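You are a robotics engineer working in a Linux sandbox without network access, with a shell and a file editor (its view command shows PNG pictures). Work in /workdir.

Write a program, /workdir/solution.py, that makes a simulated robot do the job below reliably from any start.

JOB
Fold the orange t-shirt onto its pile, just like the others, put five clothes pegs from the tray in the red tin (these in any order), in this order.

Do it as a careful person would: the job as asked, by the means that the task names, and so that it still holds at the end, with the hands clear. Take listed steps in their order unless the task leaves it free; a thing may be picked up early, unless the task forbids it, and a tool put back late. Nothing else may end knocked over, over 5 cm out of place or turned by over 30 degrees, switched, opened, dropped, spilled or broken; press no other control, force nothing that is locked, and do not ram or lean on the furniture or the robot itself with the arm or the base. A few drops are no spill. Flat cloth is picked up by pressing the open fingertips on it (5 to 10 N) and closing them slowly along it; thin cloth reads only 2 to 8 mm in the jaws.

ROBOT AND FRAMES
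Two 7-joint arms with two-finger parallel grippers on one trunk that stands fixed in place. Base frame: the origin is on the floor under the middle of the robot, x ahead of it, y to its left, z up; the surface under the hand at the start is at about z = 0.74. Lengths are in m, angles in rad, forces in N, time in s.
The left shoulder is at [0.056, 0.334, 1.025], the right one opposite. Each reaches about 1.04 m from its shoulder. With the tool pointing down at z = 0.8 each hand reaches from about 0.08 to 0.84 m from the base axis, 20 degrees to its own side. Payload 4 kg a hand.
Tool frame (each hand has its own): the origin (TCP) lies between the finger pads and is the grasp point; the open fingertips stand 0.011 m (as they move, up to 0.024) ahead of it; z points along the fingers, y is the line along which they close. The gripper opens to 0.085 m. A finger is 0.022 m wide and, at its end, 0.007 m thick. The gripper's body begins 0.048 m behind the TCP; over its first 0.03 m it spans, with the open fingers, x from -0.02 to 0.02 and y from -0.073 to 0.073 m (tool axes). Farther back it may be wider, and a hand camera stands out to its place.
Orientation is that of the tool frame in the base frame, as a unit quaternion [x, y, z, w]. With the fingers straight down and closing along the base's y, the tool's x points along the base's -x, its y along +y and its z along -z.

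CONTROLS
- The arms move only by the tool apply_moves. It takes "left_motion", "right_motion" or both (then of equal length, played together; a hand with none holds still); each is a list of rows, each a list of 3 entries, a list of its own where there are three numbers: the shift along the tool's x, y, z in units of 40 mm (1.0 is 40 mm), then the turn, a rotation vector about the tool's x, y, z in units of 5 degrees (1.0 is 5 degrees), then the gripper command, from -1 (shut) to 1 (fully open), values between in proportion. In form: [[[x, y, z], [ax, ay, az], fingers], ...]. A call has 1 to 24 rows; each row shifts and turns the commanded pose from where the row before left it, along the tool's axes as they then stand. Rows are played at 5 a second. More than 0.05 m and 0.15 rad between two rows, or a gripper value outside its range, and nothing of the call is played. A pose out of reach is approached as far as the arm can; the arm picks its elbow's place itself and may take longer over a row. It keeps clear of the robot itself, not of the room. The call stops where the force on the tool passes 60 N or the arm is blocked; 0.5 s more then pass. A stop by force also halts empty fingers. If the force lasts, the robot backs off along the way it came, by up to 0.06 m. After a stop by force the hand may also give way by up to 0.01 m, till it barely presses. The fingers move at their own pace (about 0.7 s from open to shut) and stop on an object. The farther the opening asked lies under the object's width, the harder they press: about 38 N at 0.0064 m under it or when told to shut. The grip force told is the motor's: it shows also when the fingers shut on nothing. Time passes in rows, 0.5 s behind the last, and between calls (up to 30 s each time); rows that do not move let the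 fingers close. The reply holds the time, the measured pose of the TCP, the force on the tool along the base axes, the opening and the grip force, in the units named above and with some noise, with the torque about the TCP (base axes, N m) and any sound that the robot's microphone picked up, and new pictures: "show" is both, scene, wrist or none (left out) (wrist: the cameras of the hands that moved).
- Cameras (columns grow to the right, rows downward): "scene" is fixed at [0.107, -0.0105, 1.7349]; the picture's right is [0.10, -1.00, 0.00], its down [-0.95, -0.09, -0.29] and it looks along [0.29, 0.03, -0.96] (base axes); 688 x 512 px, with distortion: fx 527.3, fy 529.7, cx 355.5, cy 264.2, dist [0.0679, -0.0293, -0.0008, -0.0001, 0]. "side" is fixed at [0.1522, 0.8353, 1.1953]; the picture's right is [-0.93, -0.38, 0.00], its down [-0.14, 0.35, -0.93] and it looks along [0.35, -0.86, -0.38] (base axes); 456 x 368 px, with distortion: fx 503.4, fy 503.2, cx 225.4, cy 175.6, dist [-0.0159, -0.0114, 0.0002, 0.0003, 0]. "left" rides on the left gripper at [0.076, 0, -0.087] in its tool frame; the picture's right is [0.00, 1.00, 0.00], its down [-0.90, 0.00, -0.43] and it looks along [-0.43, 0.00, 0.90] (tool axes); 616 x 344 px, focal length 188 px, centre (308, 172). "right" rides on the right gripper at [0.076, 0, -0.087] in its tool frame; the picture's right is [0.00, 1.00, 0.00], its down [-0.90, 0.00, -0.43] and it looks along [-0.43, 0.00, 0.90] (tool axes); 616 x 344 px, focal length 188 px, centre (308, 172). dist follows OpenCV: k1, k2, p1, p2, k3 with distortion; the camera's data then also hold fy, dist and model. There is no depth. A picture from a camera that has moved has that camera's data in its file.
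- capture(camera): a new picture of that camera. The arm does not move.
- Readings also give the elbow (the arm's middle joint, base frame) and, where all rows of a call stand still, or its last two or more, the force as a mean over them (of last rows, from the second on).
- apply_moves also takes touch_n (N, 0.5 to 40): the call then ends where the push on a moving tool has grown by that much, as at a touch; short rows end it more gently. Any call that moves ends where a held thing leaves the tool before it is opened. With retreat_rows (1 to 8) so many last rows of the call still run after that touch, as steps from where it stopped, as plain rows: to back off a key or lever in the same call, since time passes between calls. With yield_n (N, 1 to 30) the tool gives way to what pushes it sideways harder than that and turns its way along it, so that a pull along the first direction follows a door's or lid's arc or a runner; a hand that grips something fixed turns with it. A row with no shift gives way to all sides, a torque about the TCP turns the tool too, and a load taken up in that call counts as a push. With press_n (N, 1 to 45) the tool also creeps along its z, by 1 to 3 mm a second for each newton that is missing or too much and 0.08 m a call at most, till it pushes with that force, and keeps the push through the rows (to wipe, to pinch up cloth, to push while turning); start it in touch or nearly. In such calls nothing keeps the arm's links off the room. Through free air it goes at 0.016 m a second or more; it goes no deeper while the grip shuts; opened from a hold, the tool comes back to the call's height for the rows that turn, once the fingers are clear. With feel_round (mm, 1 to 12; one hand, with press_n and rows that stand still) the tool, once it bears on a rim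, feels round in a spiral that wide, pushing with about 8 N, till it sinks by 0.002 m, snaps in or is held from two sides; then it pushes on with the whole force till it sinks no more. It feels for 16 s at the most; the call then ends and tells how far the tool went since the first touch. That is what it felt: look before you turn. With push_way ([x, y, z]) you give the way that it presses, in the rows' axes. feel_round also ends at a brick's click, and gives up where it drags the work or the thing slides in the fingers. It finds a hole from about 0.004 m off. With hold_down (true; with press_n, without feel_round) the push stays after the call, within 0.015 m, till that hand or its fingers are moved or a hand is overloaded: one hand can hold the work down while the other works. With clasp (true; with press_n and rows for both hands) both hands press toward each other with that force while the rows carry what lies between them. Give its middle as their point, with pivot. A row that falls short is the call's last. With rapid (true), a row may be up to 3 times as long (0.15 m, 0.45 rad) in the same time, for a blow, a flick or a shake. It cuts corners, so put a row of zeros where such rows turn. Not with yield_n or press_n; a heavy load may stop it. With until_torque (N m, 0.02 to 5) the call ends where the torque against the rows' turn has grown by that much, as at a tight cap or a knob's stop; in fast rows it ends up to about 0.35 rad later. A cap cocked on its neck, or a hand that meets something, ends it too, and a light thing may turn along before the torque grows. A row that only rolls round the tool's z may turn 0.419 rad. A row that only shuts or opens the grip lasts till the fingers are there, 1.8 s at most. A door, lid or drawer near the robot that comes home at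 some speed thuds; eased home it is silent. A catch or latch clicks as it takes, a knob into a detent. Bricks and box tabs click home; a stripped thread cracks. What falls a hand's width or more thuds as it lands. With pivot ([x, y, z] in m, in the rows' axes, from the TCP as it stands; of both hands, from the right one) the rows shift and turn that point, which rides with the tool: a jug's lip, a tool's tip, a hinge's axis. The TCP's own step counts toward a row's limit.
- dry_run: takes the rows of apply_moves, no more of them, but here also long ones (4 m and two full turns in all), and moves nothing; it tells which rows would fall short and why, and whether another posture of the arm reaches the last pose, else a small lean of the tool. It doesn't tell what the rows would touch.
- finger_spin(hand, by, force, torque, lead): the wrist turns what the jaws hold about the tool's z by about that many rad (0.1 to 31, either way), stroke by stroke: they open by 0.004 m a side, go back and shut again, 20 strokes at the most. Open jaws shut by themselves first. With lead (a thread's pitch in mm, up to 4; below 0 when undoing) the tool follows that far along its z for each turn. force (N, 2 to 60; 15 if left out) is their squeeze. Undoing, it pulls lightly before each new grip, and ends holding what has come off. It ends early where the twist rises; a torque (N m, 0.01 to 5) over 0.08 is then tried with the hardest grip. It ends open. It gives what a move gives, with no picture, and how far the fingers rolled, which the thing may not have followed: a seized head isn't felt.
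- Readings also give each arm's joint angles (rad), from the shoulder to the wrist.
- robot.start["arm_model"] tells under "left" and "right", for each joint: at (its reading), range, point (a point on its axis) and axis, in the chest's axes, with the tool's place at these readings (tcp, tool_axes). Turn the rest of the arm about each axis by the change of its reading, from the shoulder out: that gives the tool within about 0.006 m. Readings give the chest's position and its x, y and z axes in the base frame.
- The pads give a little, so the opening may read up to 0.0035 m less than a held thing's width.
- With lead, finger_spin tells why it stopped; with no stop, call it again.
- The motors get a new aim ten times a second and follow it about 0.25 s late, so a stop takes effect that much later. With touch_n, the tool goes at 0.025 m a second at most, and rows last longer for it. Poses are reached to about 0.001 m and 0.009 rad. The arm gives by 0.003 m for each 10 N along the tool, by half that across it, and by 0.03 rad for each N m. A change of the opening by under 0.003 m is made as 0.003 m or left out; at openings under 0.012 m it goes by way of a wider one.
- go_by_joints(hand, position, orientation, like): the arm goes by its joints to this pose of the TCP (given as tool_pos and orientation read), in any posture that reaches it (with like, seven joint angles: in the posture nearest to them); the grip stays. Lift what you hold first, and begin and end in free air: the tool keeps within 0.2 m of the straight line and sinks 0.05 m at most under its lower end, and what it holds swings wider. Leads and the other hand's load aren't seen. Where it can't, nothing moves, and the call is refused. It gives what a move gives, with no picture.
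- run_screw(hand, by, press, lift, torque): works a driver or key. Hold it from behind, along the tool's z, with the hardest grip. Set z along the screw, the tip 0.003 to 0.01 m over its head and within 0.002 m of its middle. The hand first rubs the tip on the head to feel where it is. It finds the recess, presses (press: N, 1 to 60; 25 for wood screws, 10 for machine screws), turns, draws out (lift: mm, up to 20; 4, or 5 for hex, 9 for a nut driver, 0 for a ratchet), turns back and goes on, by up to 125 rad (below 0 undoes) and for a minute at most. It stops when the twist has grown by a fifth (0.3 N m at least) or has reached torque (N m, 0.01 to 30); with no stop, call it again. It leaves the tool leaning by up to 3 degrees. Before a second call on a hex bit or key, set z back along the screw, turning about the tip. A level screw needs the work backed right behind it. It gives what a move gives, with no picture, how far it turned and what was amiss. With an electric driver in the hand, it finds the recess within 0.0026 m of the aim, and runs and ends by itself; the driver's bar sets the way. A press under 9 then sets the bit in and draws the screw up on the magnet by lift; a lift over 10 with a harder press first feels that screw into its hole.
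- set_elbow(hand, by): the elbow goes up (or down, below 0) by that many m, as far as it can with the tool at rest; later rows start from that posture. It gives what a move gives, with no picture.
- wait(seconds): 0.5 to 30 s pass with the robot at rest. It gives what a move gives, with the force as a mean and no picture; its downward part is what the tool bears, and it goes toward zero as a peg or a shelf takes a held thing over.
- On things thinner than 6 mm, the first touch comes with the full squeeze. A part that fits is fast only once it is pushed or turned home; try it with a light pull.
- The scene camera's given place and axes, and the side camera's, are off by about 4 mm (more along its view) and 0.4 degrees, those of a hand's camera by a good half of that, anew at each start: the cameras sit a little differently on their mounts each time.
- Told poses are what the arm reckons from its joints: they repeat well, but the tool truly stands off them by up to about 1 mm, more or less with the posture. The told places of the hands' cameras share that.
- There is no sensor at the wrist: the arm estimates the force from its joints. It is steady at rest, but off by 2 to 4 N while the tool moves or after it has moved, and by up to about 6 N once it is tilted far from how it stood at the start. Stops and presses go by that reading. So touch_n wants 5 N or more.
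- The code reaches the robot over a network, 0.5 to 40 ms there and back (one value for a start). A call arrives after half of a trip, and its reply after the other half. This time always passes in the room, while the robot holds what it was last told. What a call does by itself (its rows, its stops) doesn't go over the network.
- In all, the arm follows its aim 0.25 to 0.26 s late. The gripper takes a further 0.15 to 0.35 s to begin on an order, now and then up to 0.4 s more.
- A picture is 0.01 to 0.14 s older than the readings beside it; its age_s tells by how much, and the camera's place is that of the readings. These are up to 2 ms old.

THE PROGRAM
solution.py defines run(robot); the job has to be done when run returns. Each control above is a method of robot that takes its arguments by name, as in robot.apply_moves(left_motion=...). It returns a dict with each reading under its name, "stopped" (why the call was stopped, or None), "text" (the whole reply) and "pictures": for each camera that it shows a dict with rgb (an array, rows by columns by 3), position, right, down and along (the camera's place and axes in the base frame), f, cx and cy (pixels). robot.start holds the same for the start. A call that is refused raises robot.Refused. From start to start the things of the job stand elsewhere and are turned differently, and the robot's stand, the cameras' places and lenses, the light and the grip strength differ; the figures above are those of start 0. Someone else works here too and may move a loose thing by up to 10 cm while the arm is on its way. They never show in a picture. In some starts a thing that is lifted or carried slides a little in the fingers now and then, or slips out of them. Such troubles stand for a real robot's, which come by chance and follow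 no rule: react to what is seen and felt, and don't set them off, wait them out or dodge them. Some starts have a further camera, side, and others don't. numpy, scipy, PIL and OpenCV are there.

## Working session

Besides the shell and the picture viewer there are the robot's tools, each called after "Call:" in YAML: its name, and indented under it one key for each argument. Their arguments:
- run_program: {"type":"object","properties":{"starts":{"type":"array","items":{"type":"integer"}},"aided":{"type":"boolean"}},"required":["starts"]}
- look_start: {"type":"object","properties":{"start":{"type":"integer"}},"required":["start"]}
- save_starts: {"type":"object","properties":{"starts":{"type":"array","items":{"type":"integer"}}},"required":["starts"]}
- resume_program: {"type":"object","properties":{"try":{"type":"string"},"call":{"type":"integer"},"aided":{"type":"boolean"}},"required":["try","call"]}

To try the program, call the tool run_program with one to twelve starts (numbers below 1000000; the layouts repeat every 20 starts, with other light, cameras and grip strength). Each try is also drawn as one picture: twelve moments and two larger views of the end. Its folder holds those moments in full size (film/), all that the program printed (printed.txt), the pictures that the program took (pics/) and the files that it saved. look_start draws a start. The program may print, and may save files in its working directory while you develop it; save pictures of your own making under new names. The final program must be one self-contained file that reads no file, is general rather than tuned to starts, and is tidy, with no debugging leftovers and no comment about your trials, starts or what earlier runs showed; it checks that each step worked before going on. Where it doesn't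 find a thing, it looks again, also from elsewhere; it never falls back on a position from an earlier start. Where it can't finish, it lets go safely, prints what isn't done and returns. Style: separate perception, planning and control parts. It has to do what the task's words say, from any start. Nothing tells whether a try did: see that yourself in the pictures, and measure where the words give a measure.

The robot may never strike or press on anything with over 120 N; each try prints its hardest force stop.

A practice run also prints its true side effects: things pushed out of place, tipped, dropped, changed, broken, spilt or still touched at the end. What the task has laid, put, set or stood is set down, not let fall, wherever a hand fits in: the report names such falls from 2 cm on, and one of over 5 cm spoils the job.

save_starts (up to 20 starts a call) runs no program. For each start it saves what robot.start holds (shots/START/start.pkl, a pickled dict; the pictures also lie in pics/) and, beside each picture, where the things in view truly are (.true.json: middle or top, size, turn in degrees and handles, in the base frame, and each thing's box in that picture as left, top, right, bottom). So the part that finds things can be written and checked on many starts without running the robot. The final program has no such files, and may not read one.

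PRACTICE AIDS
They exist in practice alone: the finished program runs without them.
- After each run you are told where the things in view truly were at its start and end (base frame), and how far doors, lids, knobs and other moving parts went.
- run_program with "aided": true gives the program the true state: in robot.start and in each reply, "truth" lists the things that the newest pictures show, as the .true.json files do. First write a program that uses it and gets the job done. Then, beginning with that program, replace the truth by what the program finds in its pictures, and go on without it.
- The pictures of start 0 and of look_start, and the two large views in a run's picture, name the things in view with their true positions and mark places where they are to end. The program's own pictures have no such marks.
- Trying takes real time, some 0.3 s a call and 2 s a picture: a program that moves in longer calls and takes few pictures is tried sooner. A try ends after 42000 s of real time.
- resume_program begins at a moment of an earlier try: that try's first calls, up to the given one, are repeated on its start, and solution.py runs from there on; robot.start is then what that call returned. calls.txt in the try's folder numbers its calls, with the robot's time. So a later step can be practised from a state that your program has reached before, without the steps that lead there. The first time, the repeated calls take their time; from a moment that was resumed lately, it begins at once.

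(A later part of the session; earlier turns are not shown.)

View /tmp/a.jpg

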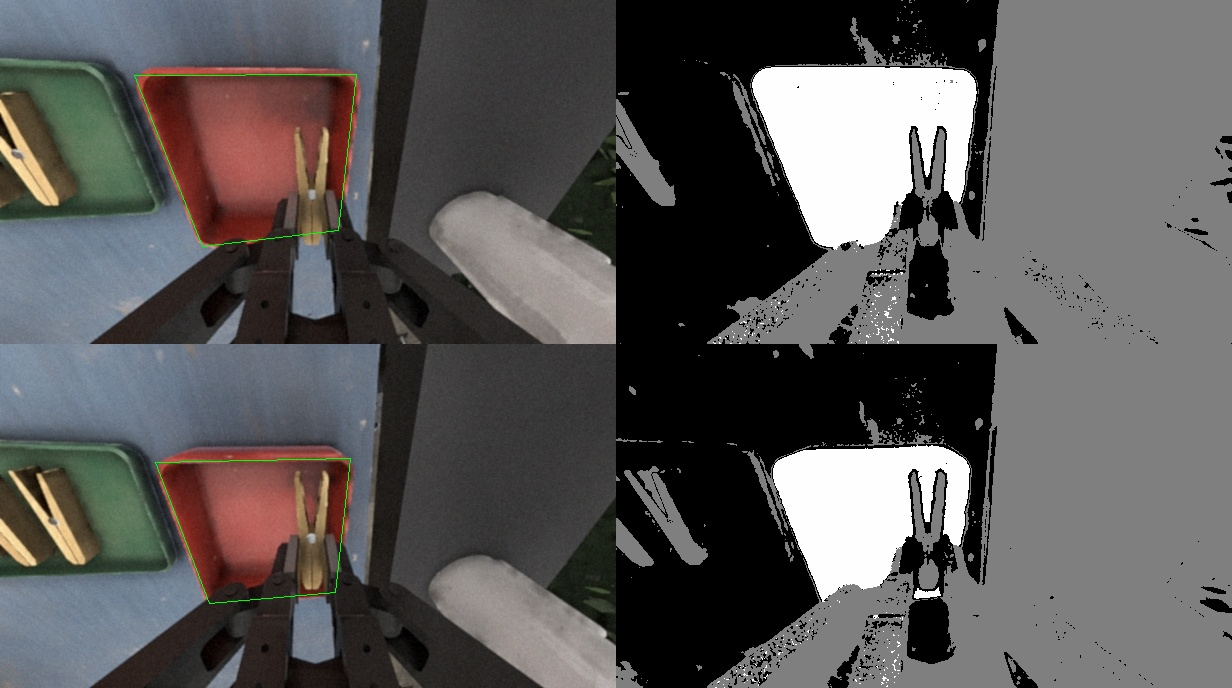

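```bash
cd /workdir; wc -l src/*.py dev/*.py; cat dev/build.sh; cat src/a_head.py src/b_see.py
```

```text
    73 src/a_head.py
   188 src/b_see.py
   295 src/c_plan.py
   135 src/d_ctl.py
   234 src/e_job.py
    11 dev/c1.py
    23 dev/c10.py
    21 dev/c11.py
    32 dev/c2.py
    23 dev/c3.py
    26 dev/c4.py
    27 dev/c5.py
    20 dev/c6.py
    24 dev/c7.py
    28 dev/c8.py
    31 dev/c9.py
   181 dev/cloth.py
   116 dev/ctl.py
    30 dev/d1.py
     9 dev/d2.py
    18 dev/d3.py
    22 dev/d4.py
     4 dev/d5.py
    35 dev/d6.py
    14 dev/d7.py
    17 dev/e1.py
    14 dev/e2.py
    16 dev/e3.py
    44 dev/e4.py
    27 dev/f1.py
    18 dev/f2.py
    19 dev/f3.py
    13 dev/f4.py
    16 dev/f5.py
    69 dev/fake.py
    15 dev/fin.py
    26 dev/g1.py
     5 dev/g2.py
    17 dev/h1.py
    12 dev/h2.py
    62 dev/hooks.py
   124 dev/jit.py
    30 dev/kin.py
    19 dev/lay.py
    80 dev/lib.py
    43 dev/looks.py
    23 dev/ortho.py
     3 dev/pegs.py
     9 dev/pick.py
    16 dev/row.py
    21 dev/sheet.py
     6 dev/v10.py
    36 dev/v7.py
    12 dev/v8.py
    14 dev/v9.py
  2446 total
#!/bin/bash
# build.sh [extra dev files...]: concatenates the sources (and hooks) into solution.py
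cd /workdir; cat src/[a-z]_*.py "$@" > solution.py; python3 -m py_compile solution.py
"""Fold the orange t-shirt onto its pile, then put the five clothes pegs from the tray in the red tin."""
from contextlib import suppress
from dataclasses import dataclass, replace
from itertools import product

import cv2
import numpy as np
from scipy import ndimage
from scipy.spatial.transform import Rotation

HANDS = ('left', 'right')
UP = np.array([0., 0., 1.])
TABLE = 0.74        # height of the work surface
WIDE = 0.085        # widest opening of a gripper
TIP = 0.024         # the shut fingertips, ahead of the TCP
LAYER = 0.0035      # what one ply of loose cloth adds to a stack


class Failed(Exception):
    """A step could not be completed."""


# ======================================================================== geometry

def heading(deg):
    return np.array([np.cos(np.radians(deg)), np.sin(np.radians(deg)), 0.])


def azimuth(v):
    return np.degrees(np.arctan2(v[1], v[0]))


def wrap(deg, period=360.):
    return (deg + period / 2) % period - period / 2


def apart(a, b):
    """The distance between two points, seen from above."""
    return np.hypot(a[0] - b[0], a[1] - b[1])


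def turn(axis, deg):
    return Rotation.from_rotvec(np.radians(deg) * np.asarray(axis) / np.linalg.norm(axis)).as_matrix()


def raised(point, z):
    return np.array([point[0], point[1], z])


def tool_axes(facing, lean=0., toward=None):
    """Fingers down, camera on the side `facing`; then the fingers lean to `toward` (or to `facing`)."""
    x = heading(facing)
    upright = np.column_stack([x, np.cross(x, UP), -UP])
    return turn(np.cross(heading(facing if toward is None else toward), UP), lean) @ upright


@dataclass
class Frame:
    """A frame on the table: u runs along `yaw`, v to the left of it."""
    origin: np.ndarray
    yaw: float

    def at(self, u, v, z=TABLE):
        return raised(self.origin + u * heading(self.yaw) + v * heading(self.yaw + 90), z)

    def local(self, points):
        offset = np.asarray(points)[..., :2] - self.origin[:2]
        return offset @ heading(self.yaw)[:2], offset @ heading(self.yaw + 90)[:2]


    def turned_near(self, yaw, period):
        """The same frame of a thing that looks alike after each turn by `period`, with its u near to `yaw`."""
        return Frame(self.origin, yaw + wrap(self.yaw - yaw, period))

# ======================================================================== perception

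def project(picture, points):
    """Pixel coordinates of base-frame points in a hand camera's picture."""
    ray = points - np.asarray(picture['position'])
    depth = np.maximum(ray @ picture['along'], 1e-6)
    return (picture['f'] * (ray @ picture['right']) / depth + picture['cx'] - .5,
            picture['f'] * (ray @ picture['down']) / depth + picture['cy'] - .5)


def colours(picture):
    """Hue (degrees, -180 to 180), saturation, value and warmth (red against blue) of each pixel."""
    rgb = cv2.GaussianBlur(picture['rgb'].astype(np.float32) / 255, (0, 0), .6)
    hue, saturation, value = cv2.split(cv2.cvtColor(rgb, cv2.COLOR_RGB2HSV))
    return wrap(hue), saturation, value, (rgb[..., 0] - rgb[..., 2]) / (rgb[..., 0] + rgb[..., 2] + .02)


def grown(mask, pixels):
    return ndimage.binary_dilation(mask, iterations=pixels)


def own_gripper(picture):
    """The part of a hand camera's picture that its own open gripper covers."""
    half = np.array([(0, .63), (.46, .63), (.44, .48), (.3, .32), (.3, .09), (.51, .07), (.74, .34),
                     (.95, .39), (1.7, .8), (1.7, 1), (0, 1)])
    mask = np.zeros(picture['rgb'].shape[:2], np.uint8)
    for side in (1, -1):
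        corners = half * (side, 1) * picture['f'] + (picture['cx'], picture['cy'])
        cv2.fillPoly(mask, [corners.astype(np.int32)], 1)
    return mask > 0


def orange_pixels(picture):
    hue, saturation, value, warmth = colours(picture)
    core = ndimage.binary_opening((hue > 11) & (hue < 34) & (saturation > .48) & (value > .3))
    return grown(core, 2) & (warmth > .2) & (hue > 7)


class TopView:
    """The orange cloth on a level plane, merged from pictures."""
    STEP = .002
    X = np.arange(.05, 1.25, STEP)
    Y = np.arange(-1.15, .55, STEP)

    def __init__(self, pictures, z):
        self.grid = np.stack(np.broadcast_arrays(self.X[:, None], self.Y[None, :], z), axis=-1)
        votes, weights = 0., 0.
        for picture in pictures:
            column, row = (a.astype(np.float32) for a in project(picture, self.grid))
            orange = orange_pixels(picture)
            hidden = own_gripper(picture) & ~orange
            ray = self.grid - np.asarray(picture['position'])
            weight = cv2.remap((~hidden).astype(np.float32), column, row, cv2.INTER_LINEAR) > .99
            weight = weight * (ray[..., 2] / np.sum(ray ** 2, axis=-1)) ** 4
            votes = votes + weight * cv2.remap(orange.astype(np.float32), column, row, cv2.INTER_LINEAR)
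            weights = weights + weight
        self.seen = weights > 0
        self.cloth = ndimage.binary_fill_holes(votes > .5 * weights)

    def pieces(self):
        """The outline of each piece of cloth, largest first; pieces that barely touch are told apart."""
        cores, count = ndimage.label(ndimage.distance_transform_edt(self.cloth) * self.STEP > .05)
        distance, nearest = ndimage.distance_transform_edt(cores == 0, return_indices=True)
        labels = cores[tuple(nearest)] * (self.cloth & (distance * self.STEP < .1))
        pieces = []
        for k in range(1, count + 1):
            parts, _ = ndimage.label(ndimage.binary_opening(labels == k, iterations=2))
            mask = parts == parts[cores == k][0]
            cells = max(cv2.findContours(mask.astype(np.uint8), cv2.RETR_EXTERNAL, cv2.CHAIN_APPROX_NONE)[0], key=len)
            border = cells[:, 0, 1], cells[:, 0, 0]
            pieces.append(Outline(self.grid[border], mask.sum() * self.STEP ** 2, grown(~self.seen, 3)[border].mean()))
        return sorted(pieces, key=lambda piece: -piece.area)


class Outline:
    """The border of a piece of cloth, in a frame at its middle that is square to its straight edges."""

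    def __init__(self, border, area, hidden):
        self.border, self.area, self.hidden = border, area, hidden
        chords = np.roll(border, -20, axis=0) - np.roll(border, 20, axis=0)
        slopes = np.degrees(np.arctan2(chords[:, 1], chords[:, 0]))
        yaw = max(np.arange(-45., 45.), key=lambda a: np.exp(-(wrap(slopes - a, 90) / 4) ** 2).sum())
        off = wrap(slopes - yaw, 90)
        self.square_to(yaw + off[np.abs(off) < 7].mean())

    def square_to(self, yaw):
        rough = Frame(self.border.mean(0), yaw)
        u, v = rough.local(self.border)
        self.within(Frame(rough.at((u.min() + u.max()) / 2, (v.min() + v.max()) / 2), yaw))

    def within(self, frame):
        """Measure in this frame from now on."""
        self.frame, (self.u, self.v) = frame, frame.local(self.border)
        self.length, self.width = np.ptp(self.u), np.ptp(self.v)
        return self

    def side(self, sign, u, reach=.01):
        """The v of the left (+1) or right (-1) edge at u."""
        return sign * np.max(sign * self.v[np.abs(self.u - u) < reach], initial=0.)

    def end(self, sign, v, reach=.01):
        """The u of the far (+1) or near (-1) edge at v."""
        return sign * np.max(sign * self.u[np.abs(self.v - v) < reach], initial=0.)

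    def flank(self, sign, first=-.4, last=.4):
        """The typical v of the left (+1) or right (-1) edge, between two fractions of the length."""
        return np.median([self.side(sign, f * self.length) for f in np.linspace(first, last, 15)])

    def extreme(self, deg):
        """The (u, v) of the outermost point in the direction deg of the own frame."""
        outermost = np.argsort(self.u * heading(deg)[0] + self.v * heading(deg)[1])[-3:]
        return self.u[outermost].mean(), self.v[outermost].mean()

    def overhang(self, other):
        """How far this outline stands out beyond the other's bounds."""
        u, v = other.frame.local(self.border)
        return max(np.abs(u).max() - other.length / 2, np.abs(v).max() - other.width / 2)



@dataclass(frozen=True)
class Kind:
    """A kind of box-shaped thing: its size and the height of its top."""
    length: float
    width: float
    top: float

    def covers(self, frame, point):
        u, v = frame.local(point)
        return abs(u) < self.length / 2 and abs(v) < self.width / 2


PEG = Kind(.078, .014, TABLE + .019)
TIN = Kind(.13, .12, TABLE + .045)


def peg_evidence(picture):
    """+1 where a picture shows bare wood, 0 where the gripper hides the table, else -1."""
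    hue, saturation, value, _ = colours(picture)
    gripper = own_gripper(picture)
    wood = (hue > 28) & (hue < 66) & (saturation > .13) & (saturation < .52) & (value > 1.1 * np.median(value[~gripper]))
    return np.where(wood, 1., np.where(gripper, 0., -1.))


def tin_evidence(picture):
    """+1 where a picture shows red, 0 where fingers or pegs may hide it, else -1."""
    hue, saturation, value, _ = colours(picture)
    red = (hue > -16) & (hue < 10) & (saturation > .3) & (value > .15)
    covered = (value < .18) | (saturation < .12) | (peg_evidence(picture) > 0)
    return np.where(red, 1., np.where(covered, 0., -1.))


def find_boxes(picture, evidence, kind, middle, reach):
    """Frames of the things of a kind within reach of a point, best first.

    A thing scores 1 where the evidence is for it all along the inside of its border, and against it outside.
    """
    step, band = max(.001, reach / 150), .006
    offsets = np.arange(-reach - kind.length / 2, reach + kind.length / 2, step)
    grid = np.stack(np.broadcast_arrays(middle[0] + offsets[:, None], middle[1] + offsets[None, :], kind.top), axis=-1)
    plan = cv2.remap(evidence.astype(np.float32), *(a.astype(np.float32) for a in project(picture, grid)), cv2.INTER_LINEAR)
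    cells = step * np.arange(-int(.8 * kind.length / step), int(.8 * kind.length / step) + 1)
    cells = np.stack(np.meshgrid(cells, cells, indexing='ij'), axis=-1)
    score, yaw = np.full(plan.shape, -1.), np.zeros(plan.shape)
    for angle in np.arange(-90, 90, 3):
        u, v = Frame(np.zeros(3), angle).local(cells)
        outside = np.maximum(np.abs(u) - kind.length / 2, np.abs(v) - kind.width / 2) / band
        weights = -np.sin(np.pi * np.clip(outside / 1.5, -1, 1))
        weights /= 2 * np.where(weights > 0, weights[weights > 0].sum(), -weights[weights < 0].sum())
        match = cv2.filter2D(plan, -1, weights.astype(np.float32), borderType=cv2.BORDER_CONSTANT)
        yaw[match > score], score = angle, np.maximum(score, match)
    found = []
    while score.max() > .42:
        cell = np.unravel_index(score.argmax(), score.shape)
        found.append(Frame(raised(grid[cell], TABLE), yaw[cell]))
        u, v = found[-1].local(grid)
        alike = np.abs(wrap(yaw - found[-1].yaw, 180)) < 40
        score[(np.abs(u) < np.where(alike, .8 * kind.length, kind.width)) & (np.abs(v) < kind.width)] = -1
    return found


def find_pegs(picture, middle, reach):
    return find_boxes(picture, peg_evidence(picture), PEG, middle, reach)


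def find_tin(picture, middle, reach):
    return next(iter(find_boxes(picture, tin_evidence(picture), TIN, middle, reach)), None)
```

```bash
cd /workdir; cat src/c_plan.py
```

```text
# ======================================================================== planning

class Arm:
    """One arm's kinematics: what it reaches, and in which posture."""
    HAND = .3335                # wrist to fingertips
    NEAR, FAR = .29, .715       # comfortable distances from shoulder to wrist
    SPAN = .96                  # how far out from the shoulder the fingers still work on the table

    def __init__(self, start, hand):
        model, chest = start['arm_model'][hand], np.array(start['chest position'])
        self.angles, self.limits = np.array(model['at']), np.array(model['range'])
        self.points, self.tcp = np.array(model['point']) + chest, np.array(model['tcp']) + chest
        self.axes = np.array(model['axis']) / np.linalg.norm(model['axis'], axis=1, keepdims=True)
        self.tool = Rotation.from_matrix(np.array(model['tool_axes']).T).as_matrix()
        self.shoulder = raised(self.points[0], self.points[1, 2])

    def forward(self, angles):
        rotation, shift, points, axes = np.eye(3), np.zeros(3), [], []
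        for point, axis, change in zip(self.points, self.axes, angles - self.angles):
            points.append(rotation @ point + shift)
            axes.append(rotation @ axis)
            step = Rotation.from_rotvec(axis * change).as_matrix()
            rotation, shift = rotation @ step, shift + rotation @ (point - step @ point)
        return rotation @ self.tcp + shift, rotation @ self.tool, np.array(points), np.array(axes)

    def posture(self, position, tool):
        """Joint angles for a pose of the TCP, with the elbow up and the wrist untwisted."""
        angles = np.array([0, .3, 0, 1.5, 0, 1.2, 0])
        for _ in range(60):
            at, now, points, axes = self.forward(angles)
            error = np.r_[position - at, .3 * Rotation.from_matrix(tool @ now.T).as_rotvec()]
            jacobian = np.vstack([np.cross(axes, at - points).T, .3 * axes.T])
            step = jacobian.T @ np.linalg.solve(jacobian @ jacobian.T + 1e-3 * np.eye(6), error)
            angles = np.clip(angles + step * min(1, .3 / (np.abs(step).max() + 1e-9)), *self.limits.T)
        return angles

    def radius(self, point):
        return apart(point, self.shoulder)

    def bearing(self, point):
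        return azimuth(point - self.shoulder)

    def reaches(self, tip, tool):
        return self.NEAR <= np.linalg.norm(tip - self.HAND * tool[:, 2] - self.shoulder) <= self.FAR

    def leaning(self, tip, facing, wish=0., toward=None):
        """Tool axes that reach the tip, with the lean nearest to the wish."""
        for lean in sorted(np.arange(-30., 56.), key=lambda a: abs(a - wish)):
            if self.reaches(tip, tool_axes(facing, lean, toward)):
                return tool_axes(facing, lean, toward)
        raise Failed('%s is out of reach' % np.round(tip, 2))

    def reaching(self, tip, facing, wish=0., toward=None):
        """The same, leaning in the plane of the arm."""
        return self.leaning(tip, facing, wish, self.bearing(tip) if toward is None else toward)


@dataclass
class Way:
    """A waypoint of the fingertips; what is left out stays as it is."""
    tip: np.ndarray = None
    tool: np.ndarray = None
    opening: float = None

    def backed(self, distance):
        return replace(self, tip=self.tip - distance * self.tool[:, 2])


def clearance(tool, opening):
    """How far the point TIP lies over the lowest edge of the fingers."""
    return tool[2, 2] * .013 * (opening / WIDE) ** 2.3 + .011 * abs(tool[2, 0]) + (opening / 2 + .007) * abs(tool[2, 1])


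def skimming(tip, tool, opening):
    """The waypoint at which the lowest edge of the fingers is as high as `tip`."""
    return Way(tip + UP * clearance(tool, opening), tool)


@dataclass
class Pinch:
    """One finger pins the cloth at `anchor`; the other starts off its edge and sweeps the edge up to it."""
    anchor: np.ndarray
    outward: float      # azimuth from the pinning finger to the sweeping one
    tool: np.ndarray
    opening: float
    plies: int

    def way(self, opening, height=0.):
        """The hand at this opening, with its fingertips that far over the squeezed cloth."""
        rise = clearance(self.tool, opening) + .001 * self.plies + height
        return Way(self.anchor + heading(self.outward) * opening / 2 + UP * rise, self.tool, opening)

    def deeper(self):
        return replace(self, anchor=self.anchor - heading(self.outward) * .012, opening=self.opening + .008)


@dataclass
class Carry:
    """For each hand: where it takes the cloth, its way, and the stroke that smooths the pinch out."""
    pinches: dict
    ways: dict
    strokes: dict

    def reached(self, hand, tip):
        """The number of the waypoint that is nearest to the hand."""
        return int(np.argmin([np.linalg.norm(way.tip - tip) for way in self.ways[hand]]))

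    def part(self, *limits):
        return {hand: ways[slice(*limits)] for hand, ways in self.ways.items()}


def arch(start, end, height, steps=8):
    """Points on half an ellipse."""
    return [start + (end - start) * (1 - np.cos(a)) / 2 + UP * height * np.sin(a)
            for a in np.linspace(0, np.pi, steps + 1)[1:]]


BITE = .035     # how far in from its edge flat cloth is pinned
AJAR = .035     # the opening at which cloth is let go
P = dict(lift=.17, low=.07, yaw=90, tilt=15, stroke=0., lean=35, bend=.035)


def plan_side_fold(arms, shirt, sign, edge):
    """Fold in the hem corner and the sleeve of the left (+1) or right (-1) side, if they lie beyond v = edge."""
    frame, fold = shirt.frame, Carry({}, {}, {})
    hem_v = shirt.flank(sign, -.42, -.3) - sign * .015
    hem = frame.at(shirt.end(-1, hem_v - sign * .02, .02) + BITE, hem_v)
    cuff = frame.at(*shirt.extreme(sign * 80)) - heading(frame.yaw + sign * 92) * (BITE + .006)
    near_hand, far_hand = HANDS if arms['right'].radius(cuff) < Arm.SPAN else HANDS[::-1]
    own_side = 1 if near_hand == 'left' else -1
    for hand, anchor, facing, lean, outward, slack, plies, stroke in (
            (near_hand, hem, -90 * own_side, 0 if sign == own_side else 45, 180, .024, 3.5, .06),
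            (far_hand, cuff, sign * 20, 0, sign * 110, .012, 5 - 2 * sign, .05)):
        arm, facing, (u, v) = arms[hand], frame.yaw + facing, frame.local(anchor)
        if sign * (v - edge) < .04 or (anchor is cuff and u < 0):
            continue
        fold.pinches[hand] = Pinch(anchor, frame.yaw + outward, arm.leaning(anchor, facing, lean), .05, 2)
        line, height = edge + sign * slack, TABLE + plies * LAYER
        tips = arch(anchor + UP * .005, frame.at(u, 2 * line - v, height + .005), .6 * abs(v - line))
        tips.append(frame.at(u, 2 * line - v - sign * stroke, height))
        ways = [skimming(tip, arm.reaching(tip, facing, lean, facing if lean else None), AJAR) for tip in tips]
        fold.ways[hand], fold.strokes[hand] = ways[:-1], ways[-1:]
    return fold


def shoulder_points(strip):
    """Where the strip is pinned for the cross fold: just inside its two shoulder corners."""
    return {hand: strip.frame.at(*strip.extreme(sign * 50)) - heading(strip.frame.yaw + sign * 45) * (BITE + .01)
            for hand, sign in zip(HANDS, (1, -1))}


def plan_draw_nearer(arms, strip):
    """Slide the strip toward the robot till both hands reach its shoulders; None if they do already."""
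    frame, points = strip.frame, shoulder_points(strip)
    for distance in np.arange(0, .15, .005):
        if all(arms[hand].reaches(points[hand] - heading(frame.yaw) * distance, tool_axes(frame.yaw - sign * 45, 54))
               for hand, sign in zip(HANDS, (1, -1))):
            break
    if distance == 0:
        return None
    start = frame.at(.07 + distance / 2 - strip.length / 2, 0)
    press = Pinch(start, 0, arms['left'].leaning(start, -90, 15), 0., 2).way(0, .003)
    return [press, replace(press, tip=press.tip - heading(frame.yaw) * (distance + .015))]


def plan_cross_fold(arms, strip, length):
    """Lay the collar end over the hem, so that the upper half gets this length.

    Lifting the shoulders first draws the strip away from the table's edge; the hands then turn on their way,
    so that the collar lands flat.
    """
    lift, low, bend = P['lift'], P['low'], P['bend']
    drawn = .1 * (lift / .24) ** 1.5
    frame, fold = strip.frame, Carry({}, {}, {})
    for (hand, anchor), sign in zip(shoulder_points(strip).items(), (1, -1)):
        arm, facing, (u, v) = arms[hand], frame.yaw - sign * 45, frame.local(anchor)
        pinch = fold.pinches[hand] = Pinch(anchor, facing + sign * 90, arm.leaning(anchor, facing), .05, 4)
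        travel = 2 * (length + bend - (strip.length / 2 - u)) - drawn
        steps = [(0, .025), (0, lift / 2), (0, lift),
                 *((f * (travel - .07), lift - (lift - low) * f ** 2) for f in np.linspace(.1, 1, 10)),
                 (travel - .025, .8 * low), (travel, 6 * LAYER)]
        fold.ways[hand] = []
        for along, up in steps:
            tip = frame.at(u - along, v, TABLE + up)
            tools = (turn(heading(now), sign * P['tilt'] * share) @ tool_axes(now, lean)
                     for share in np.linspace(min(1, along / .3), 0, 21)
                     for now in [facing - sign * P['yaw'] * share] for lean in np.arange(P['lean'], 56.))
            fold.ways[hand].append(skimming(tip, next((tool for tool in tools if arm.reaches(tip, tool)), pinch.tool), AJAR))
        fold.strokes[hand] = [Way(fold.ways[hand][-1].tip + heading(frame.yaw + sign * 150) * P['stroke'])]
    return fold


@dataclass
class Packet:
    """The folded shirt: its frame lies at its middle, with u toward the collar."""
    frame: Frame
    length: float
    width: float

    @classmethod
    def measured(cls, outline, yaw, length):
        """The packet of this length whose collar points roughly to `yaw`, placed by its fold and its flanks."""
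        outline.square_to(outline.frame.turned_near(yaw, 90).yaw)
        left, right = outline.flank(1, -.4, .25), outline.flank(-1, -.4, .25)
        fold = np.median([outline.end(-1, v) for v in np.linspace(right + .02, left - .02, 9)])
        return cls(Frame(outline.frame.at(fold + length / 2, (left + right) / 2), outline.frame.yaw), length, left - right)


@dataclass
class Pile:
    outline: Outline
    top: float

    def surface(self, point):
        """The height of what lies under a point: the pile or the table."""
        footprint = Kind(self.outline.length, self.outline.width, self.top)
        return self.top if footprint.covers(self.outline.frame, point) else TABLE

    def staging(self):
        """Where the packet waits: off the far left corner, half turned toward the pile."""
        return Frame(self.outline.frame.at(.3, .325), self.outline.frame.yaw + 48)


class Tow:
    """The packet is drawn by a corner of its fold, and then follows the hand as a trailer follows a car."""
    BITE, OPENING, INSET = .04, .062, .028
    HELD = .018         # from the fold to the jaws that hold it
    HEAVY = -.02        # the u of the packet's centre of weight
    TRAIL = .24         # from the held corner to the axle, the point that never moves sideways

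    def __init__(self, arm, packet, goal):
        self.arm = arm
        self.hitch = np.array([self.HELD - packet.length / 2, self.INSET - packet.width / 2])
        self.skew = azimuth(self.hitch - (self.HEAVY, 0))
        self.axle = self.hitch - self.TRAIL * heading(self.skew)[:2]
        self.frames = self.course(packet.frame, goal)

    def course(self, first, last):
        """The packet's frames along a gentle curve that swings little to the left."""
        start, end = first.at(*self.axle), last.at(*self.axle)
        t, curves = np.linspace(0, 1, 200)[:, None], []
        for lead, tail in product(apart(start, end) * np.linspace(.15, 1.2, 15), repeat=2):
            second, third = start + lead * heading(first.yaw + self.skew), end - tail * heading(last.yaw + self.skew)
            points = (1 - t) ** 3 * start + 3 * t * (1 - t) * ((1 - t) * second + t * third) + t ** 3 * end
            steps = np.gradient(points, axis=0, edge_order=2)
            headings = np.unwrap(np.arctan2(steps[:, 1], steps[:, 0]))
            bends, runs = np.abs(np.gradient(headings)), np.linalg.norm(steps, axis=1)
            cost = np.max(bends / runs) + 100 * points[:, 1].max()
            curves.append((cost, points, np.degrees(headings) - self.skew, np.cumsum(runs + self.TRAIL * bends)))
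        _, points, yaws, progress = min(curves, key=lambda curve: curve[0])
        stations = np.searchsorted(progress, np.linspace(0, progress[-1], 2 + int(progress[-1] / .045)))
        return [Frame(Frame(points[i], yaws[i]).at(*-self.axle), yaws[i]) for i in stations]

    def carry(self, passed, pile):
        """The rest of the tow, once so many of its frames are passed."""
        frames = self.frames[passed:]
        anchor = frames[0].at(self.hitch[0] - self.HELD + self.BITE, self.hitch[1])
        anchor = raised(anchor, pile.surface(anchor))
        pinch = Pinch(anchor, frames[0].yaw + 180, self.arm.leaning(anchor, frames[0].yaw - 90), self.OPENING, 8)
        landing, ways = pile.surface(frames[-1].origin), []
        for frame in frames:
            tip = frame.at(*self.hitch, landing + (.017 if frame is frames[-1] else .025 if landing == TABLE else .035))
            ways.append(skimming(tip, self.arm.reaching(tip, frame.yaw - 90), 0.))
        stroke = Way(ways[-1].tip - heading(frames[-1].yaw) * .03 + UP * .006, opening=.05)
        return Carry({'right': pinch}, {'right': ways}, {'right': [stroke]})


PEG_OPENING = .028
HOVER = TIN.top + .016      # fingertips and a held peg clear the tin at this height
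SLOTS = ((-.029, 0), (.029, 0), (0, 0), (-.018, 90), (.018, 90))    # three abreast and two across them


def plan_hover(arm, place, height=HOVER):
    """The fingers over a peg's place, closing across it."""
    return Way(raised(place.origin, height), arm.reaching(raised(place.origin, TABLE), place.yaw))


def plan_slot(tin, number):
    """Where the next peg is to lie in the tin, when so many are in it."""
    aside, across = SLOTS[number]
    row = Frame(tin.origin, tin.turned_near(-75, 90).yaw + across)
    return Frame(row.at(0, aside), row.yaw)


def plan_view(arm, point, height, facing=0., slant=0.):
    """The hand's camera at this height over a point, looking down or slanting toward `facing`."""
    camera = raised(point, height)
    for lean in sorted(np.arange(-20., 60.), key=lambda a: abs(a - 25 - slant)):
        tool = tool_axes(facing, lean)
        tip = camera - tool @ (.076, 0, -.087 - TIP)
        if arm.reaches(tip, tool):
            return Way(tip, tool, WIDE)
    raise Failed('no view of %s' % np.round(point, 2))
```

```bash
cd /workdir; cat src/d_ctl.py src/e_job.py
```

```text
# ======================================================================== control

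class Hands:
    """Moves the two hands along waypoints and takes their pictures."""
    ROW = .2    # seconds

    def __init__(self, robot):
        self.robot, self.state = robot, robot.start
        self.arms = {hand: Arm(robot.start, hand) for hand in HANDS}
        self.opening = {hand: WIDE for hand in HANDS}

    def tool(self, hand):
        return Rotation.from_quat(self.state[hand + '_orientation']).as_matrix()

    def tip(self, hand):
        return np.array(self.state[hand + '_tool_pos']) + TIP * self.tool(hand)[:, 2]

    def width(self, hand):
        return self.state[hand + '_width']

    def holds(self, hand):
        return self.opening[hand] == 0 and self.width(hand) > .0012

    def picture(self, hand):
        return self.robot.capture(camera=hand)['pictures'][hand]

    def _rows(self, hand, path):
        position, tool, rows = np.array(self.state[hand + '_tool_pos']), self.tool(hand), []
        for way in path:
            target = way.tip - TIP * way.tool[:, 2]
            rows.append([(tool.T @ (target - position) / .04).tolist(),
                         (Rotation.from_matrix(tool.T @ way.tool).as_rotvec(degrees=True) / 5).tolist(),
                         float(np.clip(2 * way.opening / WIDE - 1, -1, 1))])
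            position, tool = target, way.tool
        return rows

    def _sample(self, ways, speed, spin=.6):
        """Cut waypoints into rows; the hands pass their waypoints together."""
        now = {hand: Way(self.tip(hand), self.tool(hand), self.opening[hand]) for hand in ways}
        rows = []
        for stage in zip(*ways.values()):
            goals = {hand: replace(now[hand], **{k: v for k, v in vars(way).items() if v is not None})
                     for hand, way in zip(ways, stage)}
            turns = {hand: Rotation.from_matrix(now[hand].tool.T @ goals[hand].tool).as_rotvec() for hand in ways}
            seconds = max(max(np.linalg.norm(goals[hand].tip - now[hand].tip) / speed,
                              np.linalg.norm(turns[hand]) / spin) for hand in ways)
            for f in np.linspace(0, 1, max(1, int(np.ceil(seconds / self.ROW - .11))) + 1)[1:]:
                rows.append({hand: Way(now[hand].tip * (1 - f) + goals[hand].tip * f,
                                       now[hand].tool @ Rotation.from_rotvec(turns[hand] * f).as_matrix(),
                                       goals[hand].opening) for hand in ways})
            now = goals
        return rows

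    def move(self, ways, speed=.2, **options):
        """Play each hand's waypoints. The motion ends early at a touch that was asked for, or if a load is lost."""
        rows, loaded = self._sample(ways, speed), [hand for hand in ways if self.holds(hand)]
        while rows:
            count, began = int(np.ceil(len(rows) / np.ceil(len(rows) / 24))), self.state['t']
            motions = {hand + '_motion': self._rows(hand, [row[hand] for row in rows[:count]]) for hand in ways}
            self.state = self.robot.apply_moves(**motions, **options)
            if self.state['t'] - began < count * self.ROW + .4:
                count = 1 + min(range(count), key=lambda i: (
                    sum(np.linalg.norm(rows[i][hand].tip - self.tip(hand)) for hand in ways), -i))
            self.opening.update({hand: rows[count - 1][hand].opening for hand in ways})
            if any(self.opening[hand] == 0 and not self.holds(hand) for hand in loaded):
                return
            if self.state['stopped'] and 'touch_n' in options:
                return
            if self.state['stopped']:
                raise Failed('an arm was stopped: %s' % self.state['stopped'])
            rows = self._sample({hand: [row[hand] for row in rows[count:]] for hand in ways}, speed)

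    def untwist(self, hand, way):
        """Go to a pose in free air by the joints, into the arm's natural posture."""
        position = way.tip - TIP * way.tool[:, 2]
        try:
            self.state = self.robot.go_by_joints(hand=hand, position=position.tolist(),
                                                 orientation=Rotation.from_matrix(way.tool).as_quat().tolist(),
                                                 like=self.arms[hand].posture(position, way.tool).tolist())
        except self.robot.Refused:
            self.move({hand: [way]})

    def rise(self, hand, z):
        self.move({hand: [Way(raised(self.tip(hand), z))]}, speed=.12)

    def grip(self, hand, opening):
        self.move({hand: [Way(opening=opening)]})

    def touch_down(self, hand, lowest=TABLE):
        """Lower the hand till it touches something; returns the height of its fingertips."""
        self.move({hand: [Way(raised(self.tip(hand), lowest))]}, speed=.05, touch_n=6)
        return self.tip(hand)[2]

    def _pushing_down(self, hands, force):
        down = -sum(self.tool(hand)[2] for hand in hands)
        return dict(press_n=force, push_way=(down / np.linalg.norm(down)).tolist())

    def pinch(self, pinches):
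        """Press the open fingers on the cloth and close them along it."""
        self.move({hand: [p.way(p.opening, .03).backed(.08), p.way(p.opening, .03), p.way(p.opening, .003)]
                   for hand, p in pinches.items()})
        steps = int(max(p.opening for p in pinches.values()) / .0055)
        shares = [1, 1, 1, *np.linspace(1, 0, steps + 1)[1:], 0]
        self.move({hand: [p.way(p.opening * share, .003) for share in shares] for hand, p in pinches.items()},
                  **self._pushing_down(pinches, 7))

    def lift_off(self, hands):
        self.move({hand: [Way(self.tip(hand) + UP * .03, self.tool(hand)).backed(back) for back in (.01, .08)]
                   for hand in hands})

    def let_go(self, strokes):
        """Open the fingers, stroke the pinched cloth flat and lift off."""
        self.move({hand: [Way(opening=AJAR), Way(), Way(), Way(), *ways] for hand, ways in strokes.items()}, speed=.15)
        self.lift_off(strokes)

    def shove(self, hand, ways, force):
        """Press the fingers on the cloth and take it along."""
        first = ways[0]
        above = replace(first, tip=first.tip + UP * .04)
        self.move({hand: [above.backed(.07), above, first]})
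        self.move({hand: [Way()] * 4}, **self._pushing_down([hand], force))
        sunk = (self.tip(hand) - first.tip) * UP
        self.move({hand: [replace(way, tip=way.tip + sunk) for way in ways[1:]]}, .12, **self._pushing_down([hand], force))
        self.lift_off([hand])

    def withdraw(self):
        """Set down whatever is held, and take both hands up."""
        for hand in HANDS:
            with suppress(Failed, self.robot.Refused):
                if self.holds(hand):
                    self.touch_down(hand)
                    self.grip(hand, PEG_OPENING)
                self.rise(hand, max(self.tip(hand)[2], TABLE + .2))


# ======================================================================== the job

PARK = Way(np.array([.42, .22, 1.05]), tool_axes(-30, 10), WIDE)    # the left hand, out of the way


class ShirtJob:
    """Folds the shirt, which lies back up, and draws it onto its pile."""
    SEARCH = ((.72, -.25), (.55, -.7), (.55, 0.), (.35, -.45))

    def __init__(self, hands):
        self.hands, self.arms = hands, hands.arms

    def run(self):
        shirt, pile = self.survey()
        width = pile.outline.flank(1) - pile.outline.flank(-1)
        shirt = self.fold_side(shirt, 1, width / 2)
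        shirt = self.fold_side(shirt, -1, (shirt.flank(1) - 1.5 * width) / 2)
        packet = self.fold_across(shirt, pile.outline.length)
        stage = pile.staging()
        self.tow(packet, stage, pile)
        packet = Packet.measured(self.look(stage.origin, .4, TABLE + 4 * LAYER), stage.yaw, packet.length)
        self.tow(packet, pile.outline.frame, pile)
        overhang = self.look(pile.outline.frame.origin, .36, pile.top + 3 * LAYER).overhang(pile.outline)
        if overhang > .025:
            print('Not done: the t-shirt stands %.0f cm over the edge of its pile.' % (100 * overhang))

    def view(self, point, height):
        self.hands.move({'left': [PARK], 'right': [plan_view(self.arms['right'], point, height)]})
        return self.hands.picture('right')

    def look(self, point, size, z):
        """The outline of the cloth that lies about a point; more views are taken till all of it is seen."""
        pictures, piece = [], None
        for ahead, aside in ((.2, 0), (-.28, .2), (-.28, -.2), (0, -.4), (0, .4)):
            pictures.append(self.view(point + np.array([ahead * size, aside * size, 0]), z + .2 + .52 * size))
            if len(pictures) > 2:
                piece = min(TopView(pictures, z).pieces(), default=None, key=lambda p: apart(p.frame.origin, point))
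                if piece and piece.hidden < .03:
                    break
        if piece is None:
            raise Failed('no cloth is to be seen near %s' % np.round(point, 2))
        return piece

    def survey(self):
        """Find the spread shirt and the pile, and feel how high the pile is."""
        hands = self.hands
        hands.untwist('left', PARK)
        hands.untwist('right', plan_view(self.arms['right'], (.55, -.42), 1.3, slant=-10))
        pictures = [hands.picture('right')]
        for point in self.SEARCH:
            pictures.append(self.view(point, 1.27))
            pieces = TopView(pictures, TABLE + 2 * LAYER).pieces()
            if len(pieces) > 1 and pieces[1].hidden < .25:
                break
        if len(pieces) < 2:
            raise Failed('the t-shirt and its pile were not both found')
        middle = pieces[1].frame.origin
        hands.move({'right': [Way(raised(middle, TABLE + .12), tool_axes(-20), .04)]})
        hands.rise('right', TABLE + .06)
        top = hands.touch_down('right') + .002
        hands.rise('right', top + .1)
        pile = Pile(self.look(middle, .36, top - .008), top)
        return self.look(pieces[0].frame.origin, .7, TABLE + LAYER), pile

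    def take(self, pinches):
        """Pinch the cloth up; a hand that stays empty tries again farther in."""
        for _ in range(3):
            self.hands.pinch(pinches)
            pinches = {hand: pinch.deeper() for hand, pinch in pinches.items() if not self.hands.holds(hand)}
            if not pinches:
                return
            self.hands.let_go({hand: [] for hand in pinches})
        raise Failed('the cloth could not be pinched up')

    def carry(self, plan, speed):
        """Take the cloth along its way; returns the waypoint at which it slipped out of a hand, or None."""
        self.take(plan.pinches)
        self.hands.move(plan.ways, speed)
        empty = [hand for hand in plan.ways if not self.hands.holds(hand)]
        return plan.reached(empty[0], self.hands.tip(empty[0])) if empty else None

    def fold_side(self, shirt, sign, edge):
        """Fold one side in, and again if part of it is still seen outside the edge."""
        for attempt in range(4):
            fold = plan_side_fold(self.arms, shirt, sign, edge)
            if not fold.ways:
                return shirt
            if attempt == 3:
                raise Failed('a side of the t-shirt does not stay folded')
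            slip = self.carry(fold, .17)
            if slip is not None:
                self.hands.move(fold.part(slip, None), .17)
            self.hands.let_go(fold.strokes)
            middle = shirt.frame.at(0, -.11 if sign > 0 else 0)
            shirt = self.look(middle, .7, TABLE + 2 * LAYER).within(shirt.frame)

    def fold_across(self, strip, length):
        """Fold the strip in two; if a shoulder slips, the other is laid back and the fold begun anew."""
        strip.square_to(strip.frame.yaw)
        for _ in range(3):
            slide = plan_draw_nearer(self.arms, strip)
            if slide:
                self.hands.shove('left', slide, 6)
                strip = self.look(strip.frame.origin, .7, TABLE + 2 * LAYER)
            fold = plan_cross_fold(self.arms, strip, length)
            slip = self.carry(fold, .17)
            if slip is None:
                self.hands.let_go(fold.strokes)
                outline = self.look(strip.frame.at(-.12, 0), .36, TABLE + 4 * LAYER)
                packet = Packet.measured(outline, strip.frame.yaw + 180, length)
                if outline.length > length + .1:
                    raise Failed('the t-shirt does not lie folded in two')
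                return packet
            self.hands.move(fold.part(slip, None, -1), .17)
            self.hands.let_go({hand: [] for hand in HANDS})
            strip = self.look(strip.frame.origin, .7, TABLE + 2 * LAYER)
        raise Failed('the shoulders keep slipping out of the fingers')

    def tow(self, packet, goal, pile):
        """Draw the packet to the goal; a corner that slips is taken again where it fell."""
        tow, passed = Tow(self.arms['right'], packet, goal), 0
        for _ in range(4):
            plan = tow.carry(passed, pile)
            slip = self.carry(plan, .14)
            if slip is None or slip == len(plan.ways['right']) - 1:
                return self.hands.let_go(plan.strokes)
            passed += slip
            self.hands.let_go({'right': []})
        raise Failed('the folded t-shirt keeps slipping out of the fingers')


class PegJob:
    """Takes the pegs to the tin one by one, with the left hand."""
    HAND = 'left'
    SEARCH = ((0, 0, .34), (0, 0, .46), (.18, 0, .34), (-.1, .1, .38), (0, -.18, .34), (0, .18, .34))

    def __init__(self, hands):
        self.hands, self.arm = hands, hands.arms[self.HAND]
        self.middle = self.arm.shoulder + (.42, -.14, 0)

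    def run(self):
        failures, inside = 0, 0
        while failures < 8:
            tin, inside, loose = self.survey(inside)
            if inside >= len(SLOTS):
                return
            if not loose:
                break
            loose.sort(key=lambda peg: apart(peg.origin, tin.origin))
            done = self.pick(loose[failures % len(loose)], tin) and self.place(tin, inside)
            inside, failures = inside + done, failures + (not done)
        raise Failed('only %d of the %d pegs are in the tin' % (inside, len(SLOTS)))

    def survey(self, placed):
        """The tin, the number of pegs in it, and the pegs outside; looks from elsewhere while any is missing."""
        views = []
        for ahead, aside, height in self.SEARCH:
            point = self.middle + (ahead, aside, 0)
            self.hands.move({self.HAND: [plan_view(self.arm, point + (0, .14, 0), TABLE + height, -90)]})
            picture = self.hands.picture(self.HAND)
            tin, pegs = find_tin(picture, point, .33), find_pegs(picture, point, .33)
            if tin:
                loose = [peg for peg in pegs if not TIN.covers(tin, peg.origin)]
                inside = max(len(pegs) - len(loose), min(placed, len(SLOTS) - len(loose)))
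                views.append((tin, inside, loose))
                if inside + len(loose) >= len(SLOTS):
                    break
        if not views:
            raise Failed('the red tin was not found')
        return max(views, key=lambda view: view[1] + len(view[2]))

    def hover(self, place, height=HOVER, opening=None):
        """Bring the fingers over a place and take a picture there."""
        self.hands.move({self.HAND: [replace(plan_hover(self.arm, place, height), opening=opening)]})
        return self.hands.picture(self.HAND)

    def pick(self, peg, tin):
        """Centre the fingers on the peg by looking, take it and lift it; returns whether it is held."""
        hands, peg = self.hands, peg.turned_near(-50, 180)
        for _ in range(4):
            seen = find_pegs(self.hover(peg, opening=PEG_OPENING), peg.origin, .11)
            seen = [other.turned_near(peg.yaw, 180) for other in seen if not TIN.covers(tin, other.origin)]
            if not seen:
                return False
            expected, peg = peg, min(seen, key=lambda other: apart(other.origin, peg.origin))
            if apart(peg.origin, expected.origin) < .008:
                break
        hands.move({self.HAND: [plan_hover(self.arm, peg)]})
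        height = hands.touch_down(self.HAND)
        if TABLE + .007 < height < PEG.top:     # a finger stands on a wall or a neighbour
            hands.rise(self.HAND, height + .002)
            hands.grip(self.HAND, PEG.width + .007)
            height = hands.touch_down(self.HAND)
        if height < PEG.top + .015:
            hands.rise(self.HAND, height + .003)
            hands.grip(self.HAND, 0.)
        hands.rise(self.HAND, HOVER)
        return hands.holds(self.HAND)

    def place(self, tin, number):
        """Follow the tin by looking, set the peg down in it and let go; returns whether that was done."""
        hands, height = self.hands, HOVER
        for _ in range(8):
            picture = self.hover(plan_slot(tin, number), height)
            if not hands.holds(self.HAND):
                return False
            seen = find_tin(picture, tin.origin, .14)
            if seen is None:
                height = min(height + .08, HOVER + .24)
                continue
            settled = height == HOVER and apart(seen.origin, tin.origin) < .008
            tin, height = seen, HOVER
            if settled:
                hands.move({self.HAND: [plan_hover(self.arm, plan_slot(tin, number))]})
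                inside = hands.touch_down(self.HAND) < TIN.top - .008
                if inside:
                    hands.grip(self.HAND, hands.width(self.HAND) + .008)
                hands.rise(self.HAND, HOVER)
                if inside:
                    return True
        raise Failed('the peg could not be set down in the tin')


def run(robot):
    hands, left_to_do = Hands(robot), ['fold the t-shirt onto its pile', 'put the pegs in the tin']
    try:
        for job in (ShirtJob, PegJob):
            job(hands).run()
            left_to_do.pop(0)
    except (Failed, robot.Refused) as reason:
        print('Not done: %s (%s).' % (' and '.join(left_to_do), reason))
    hands.withdraw()
```

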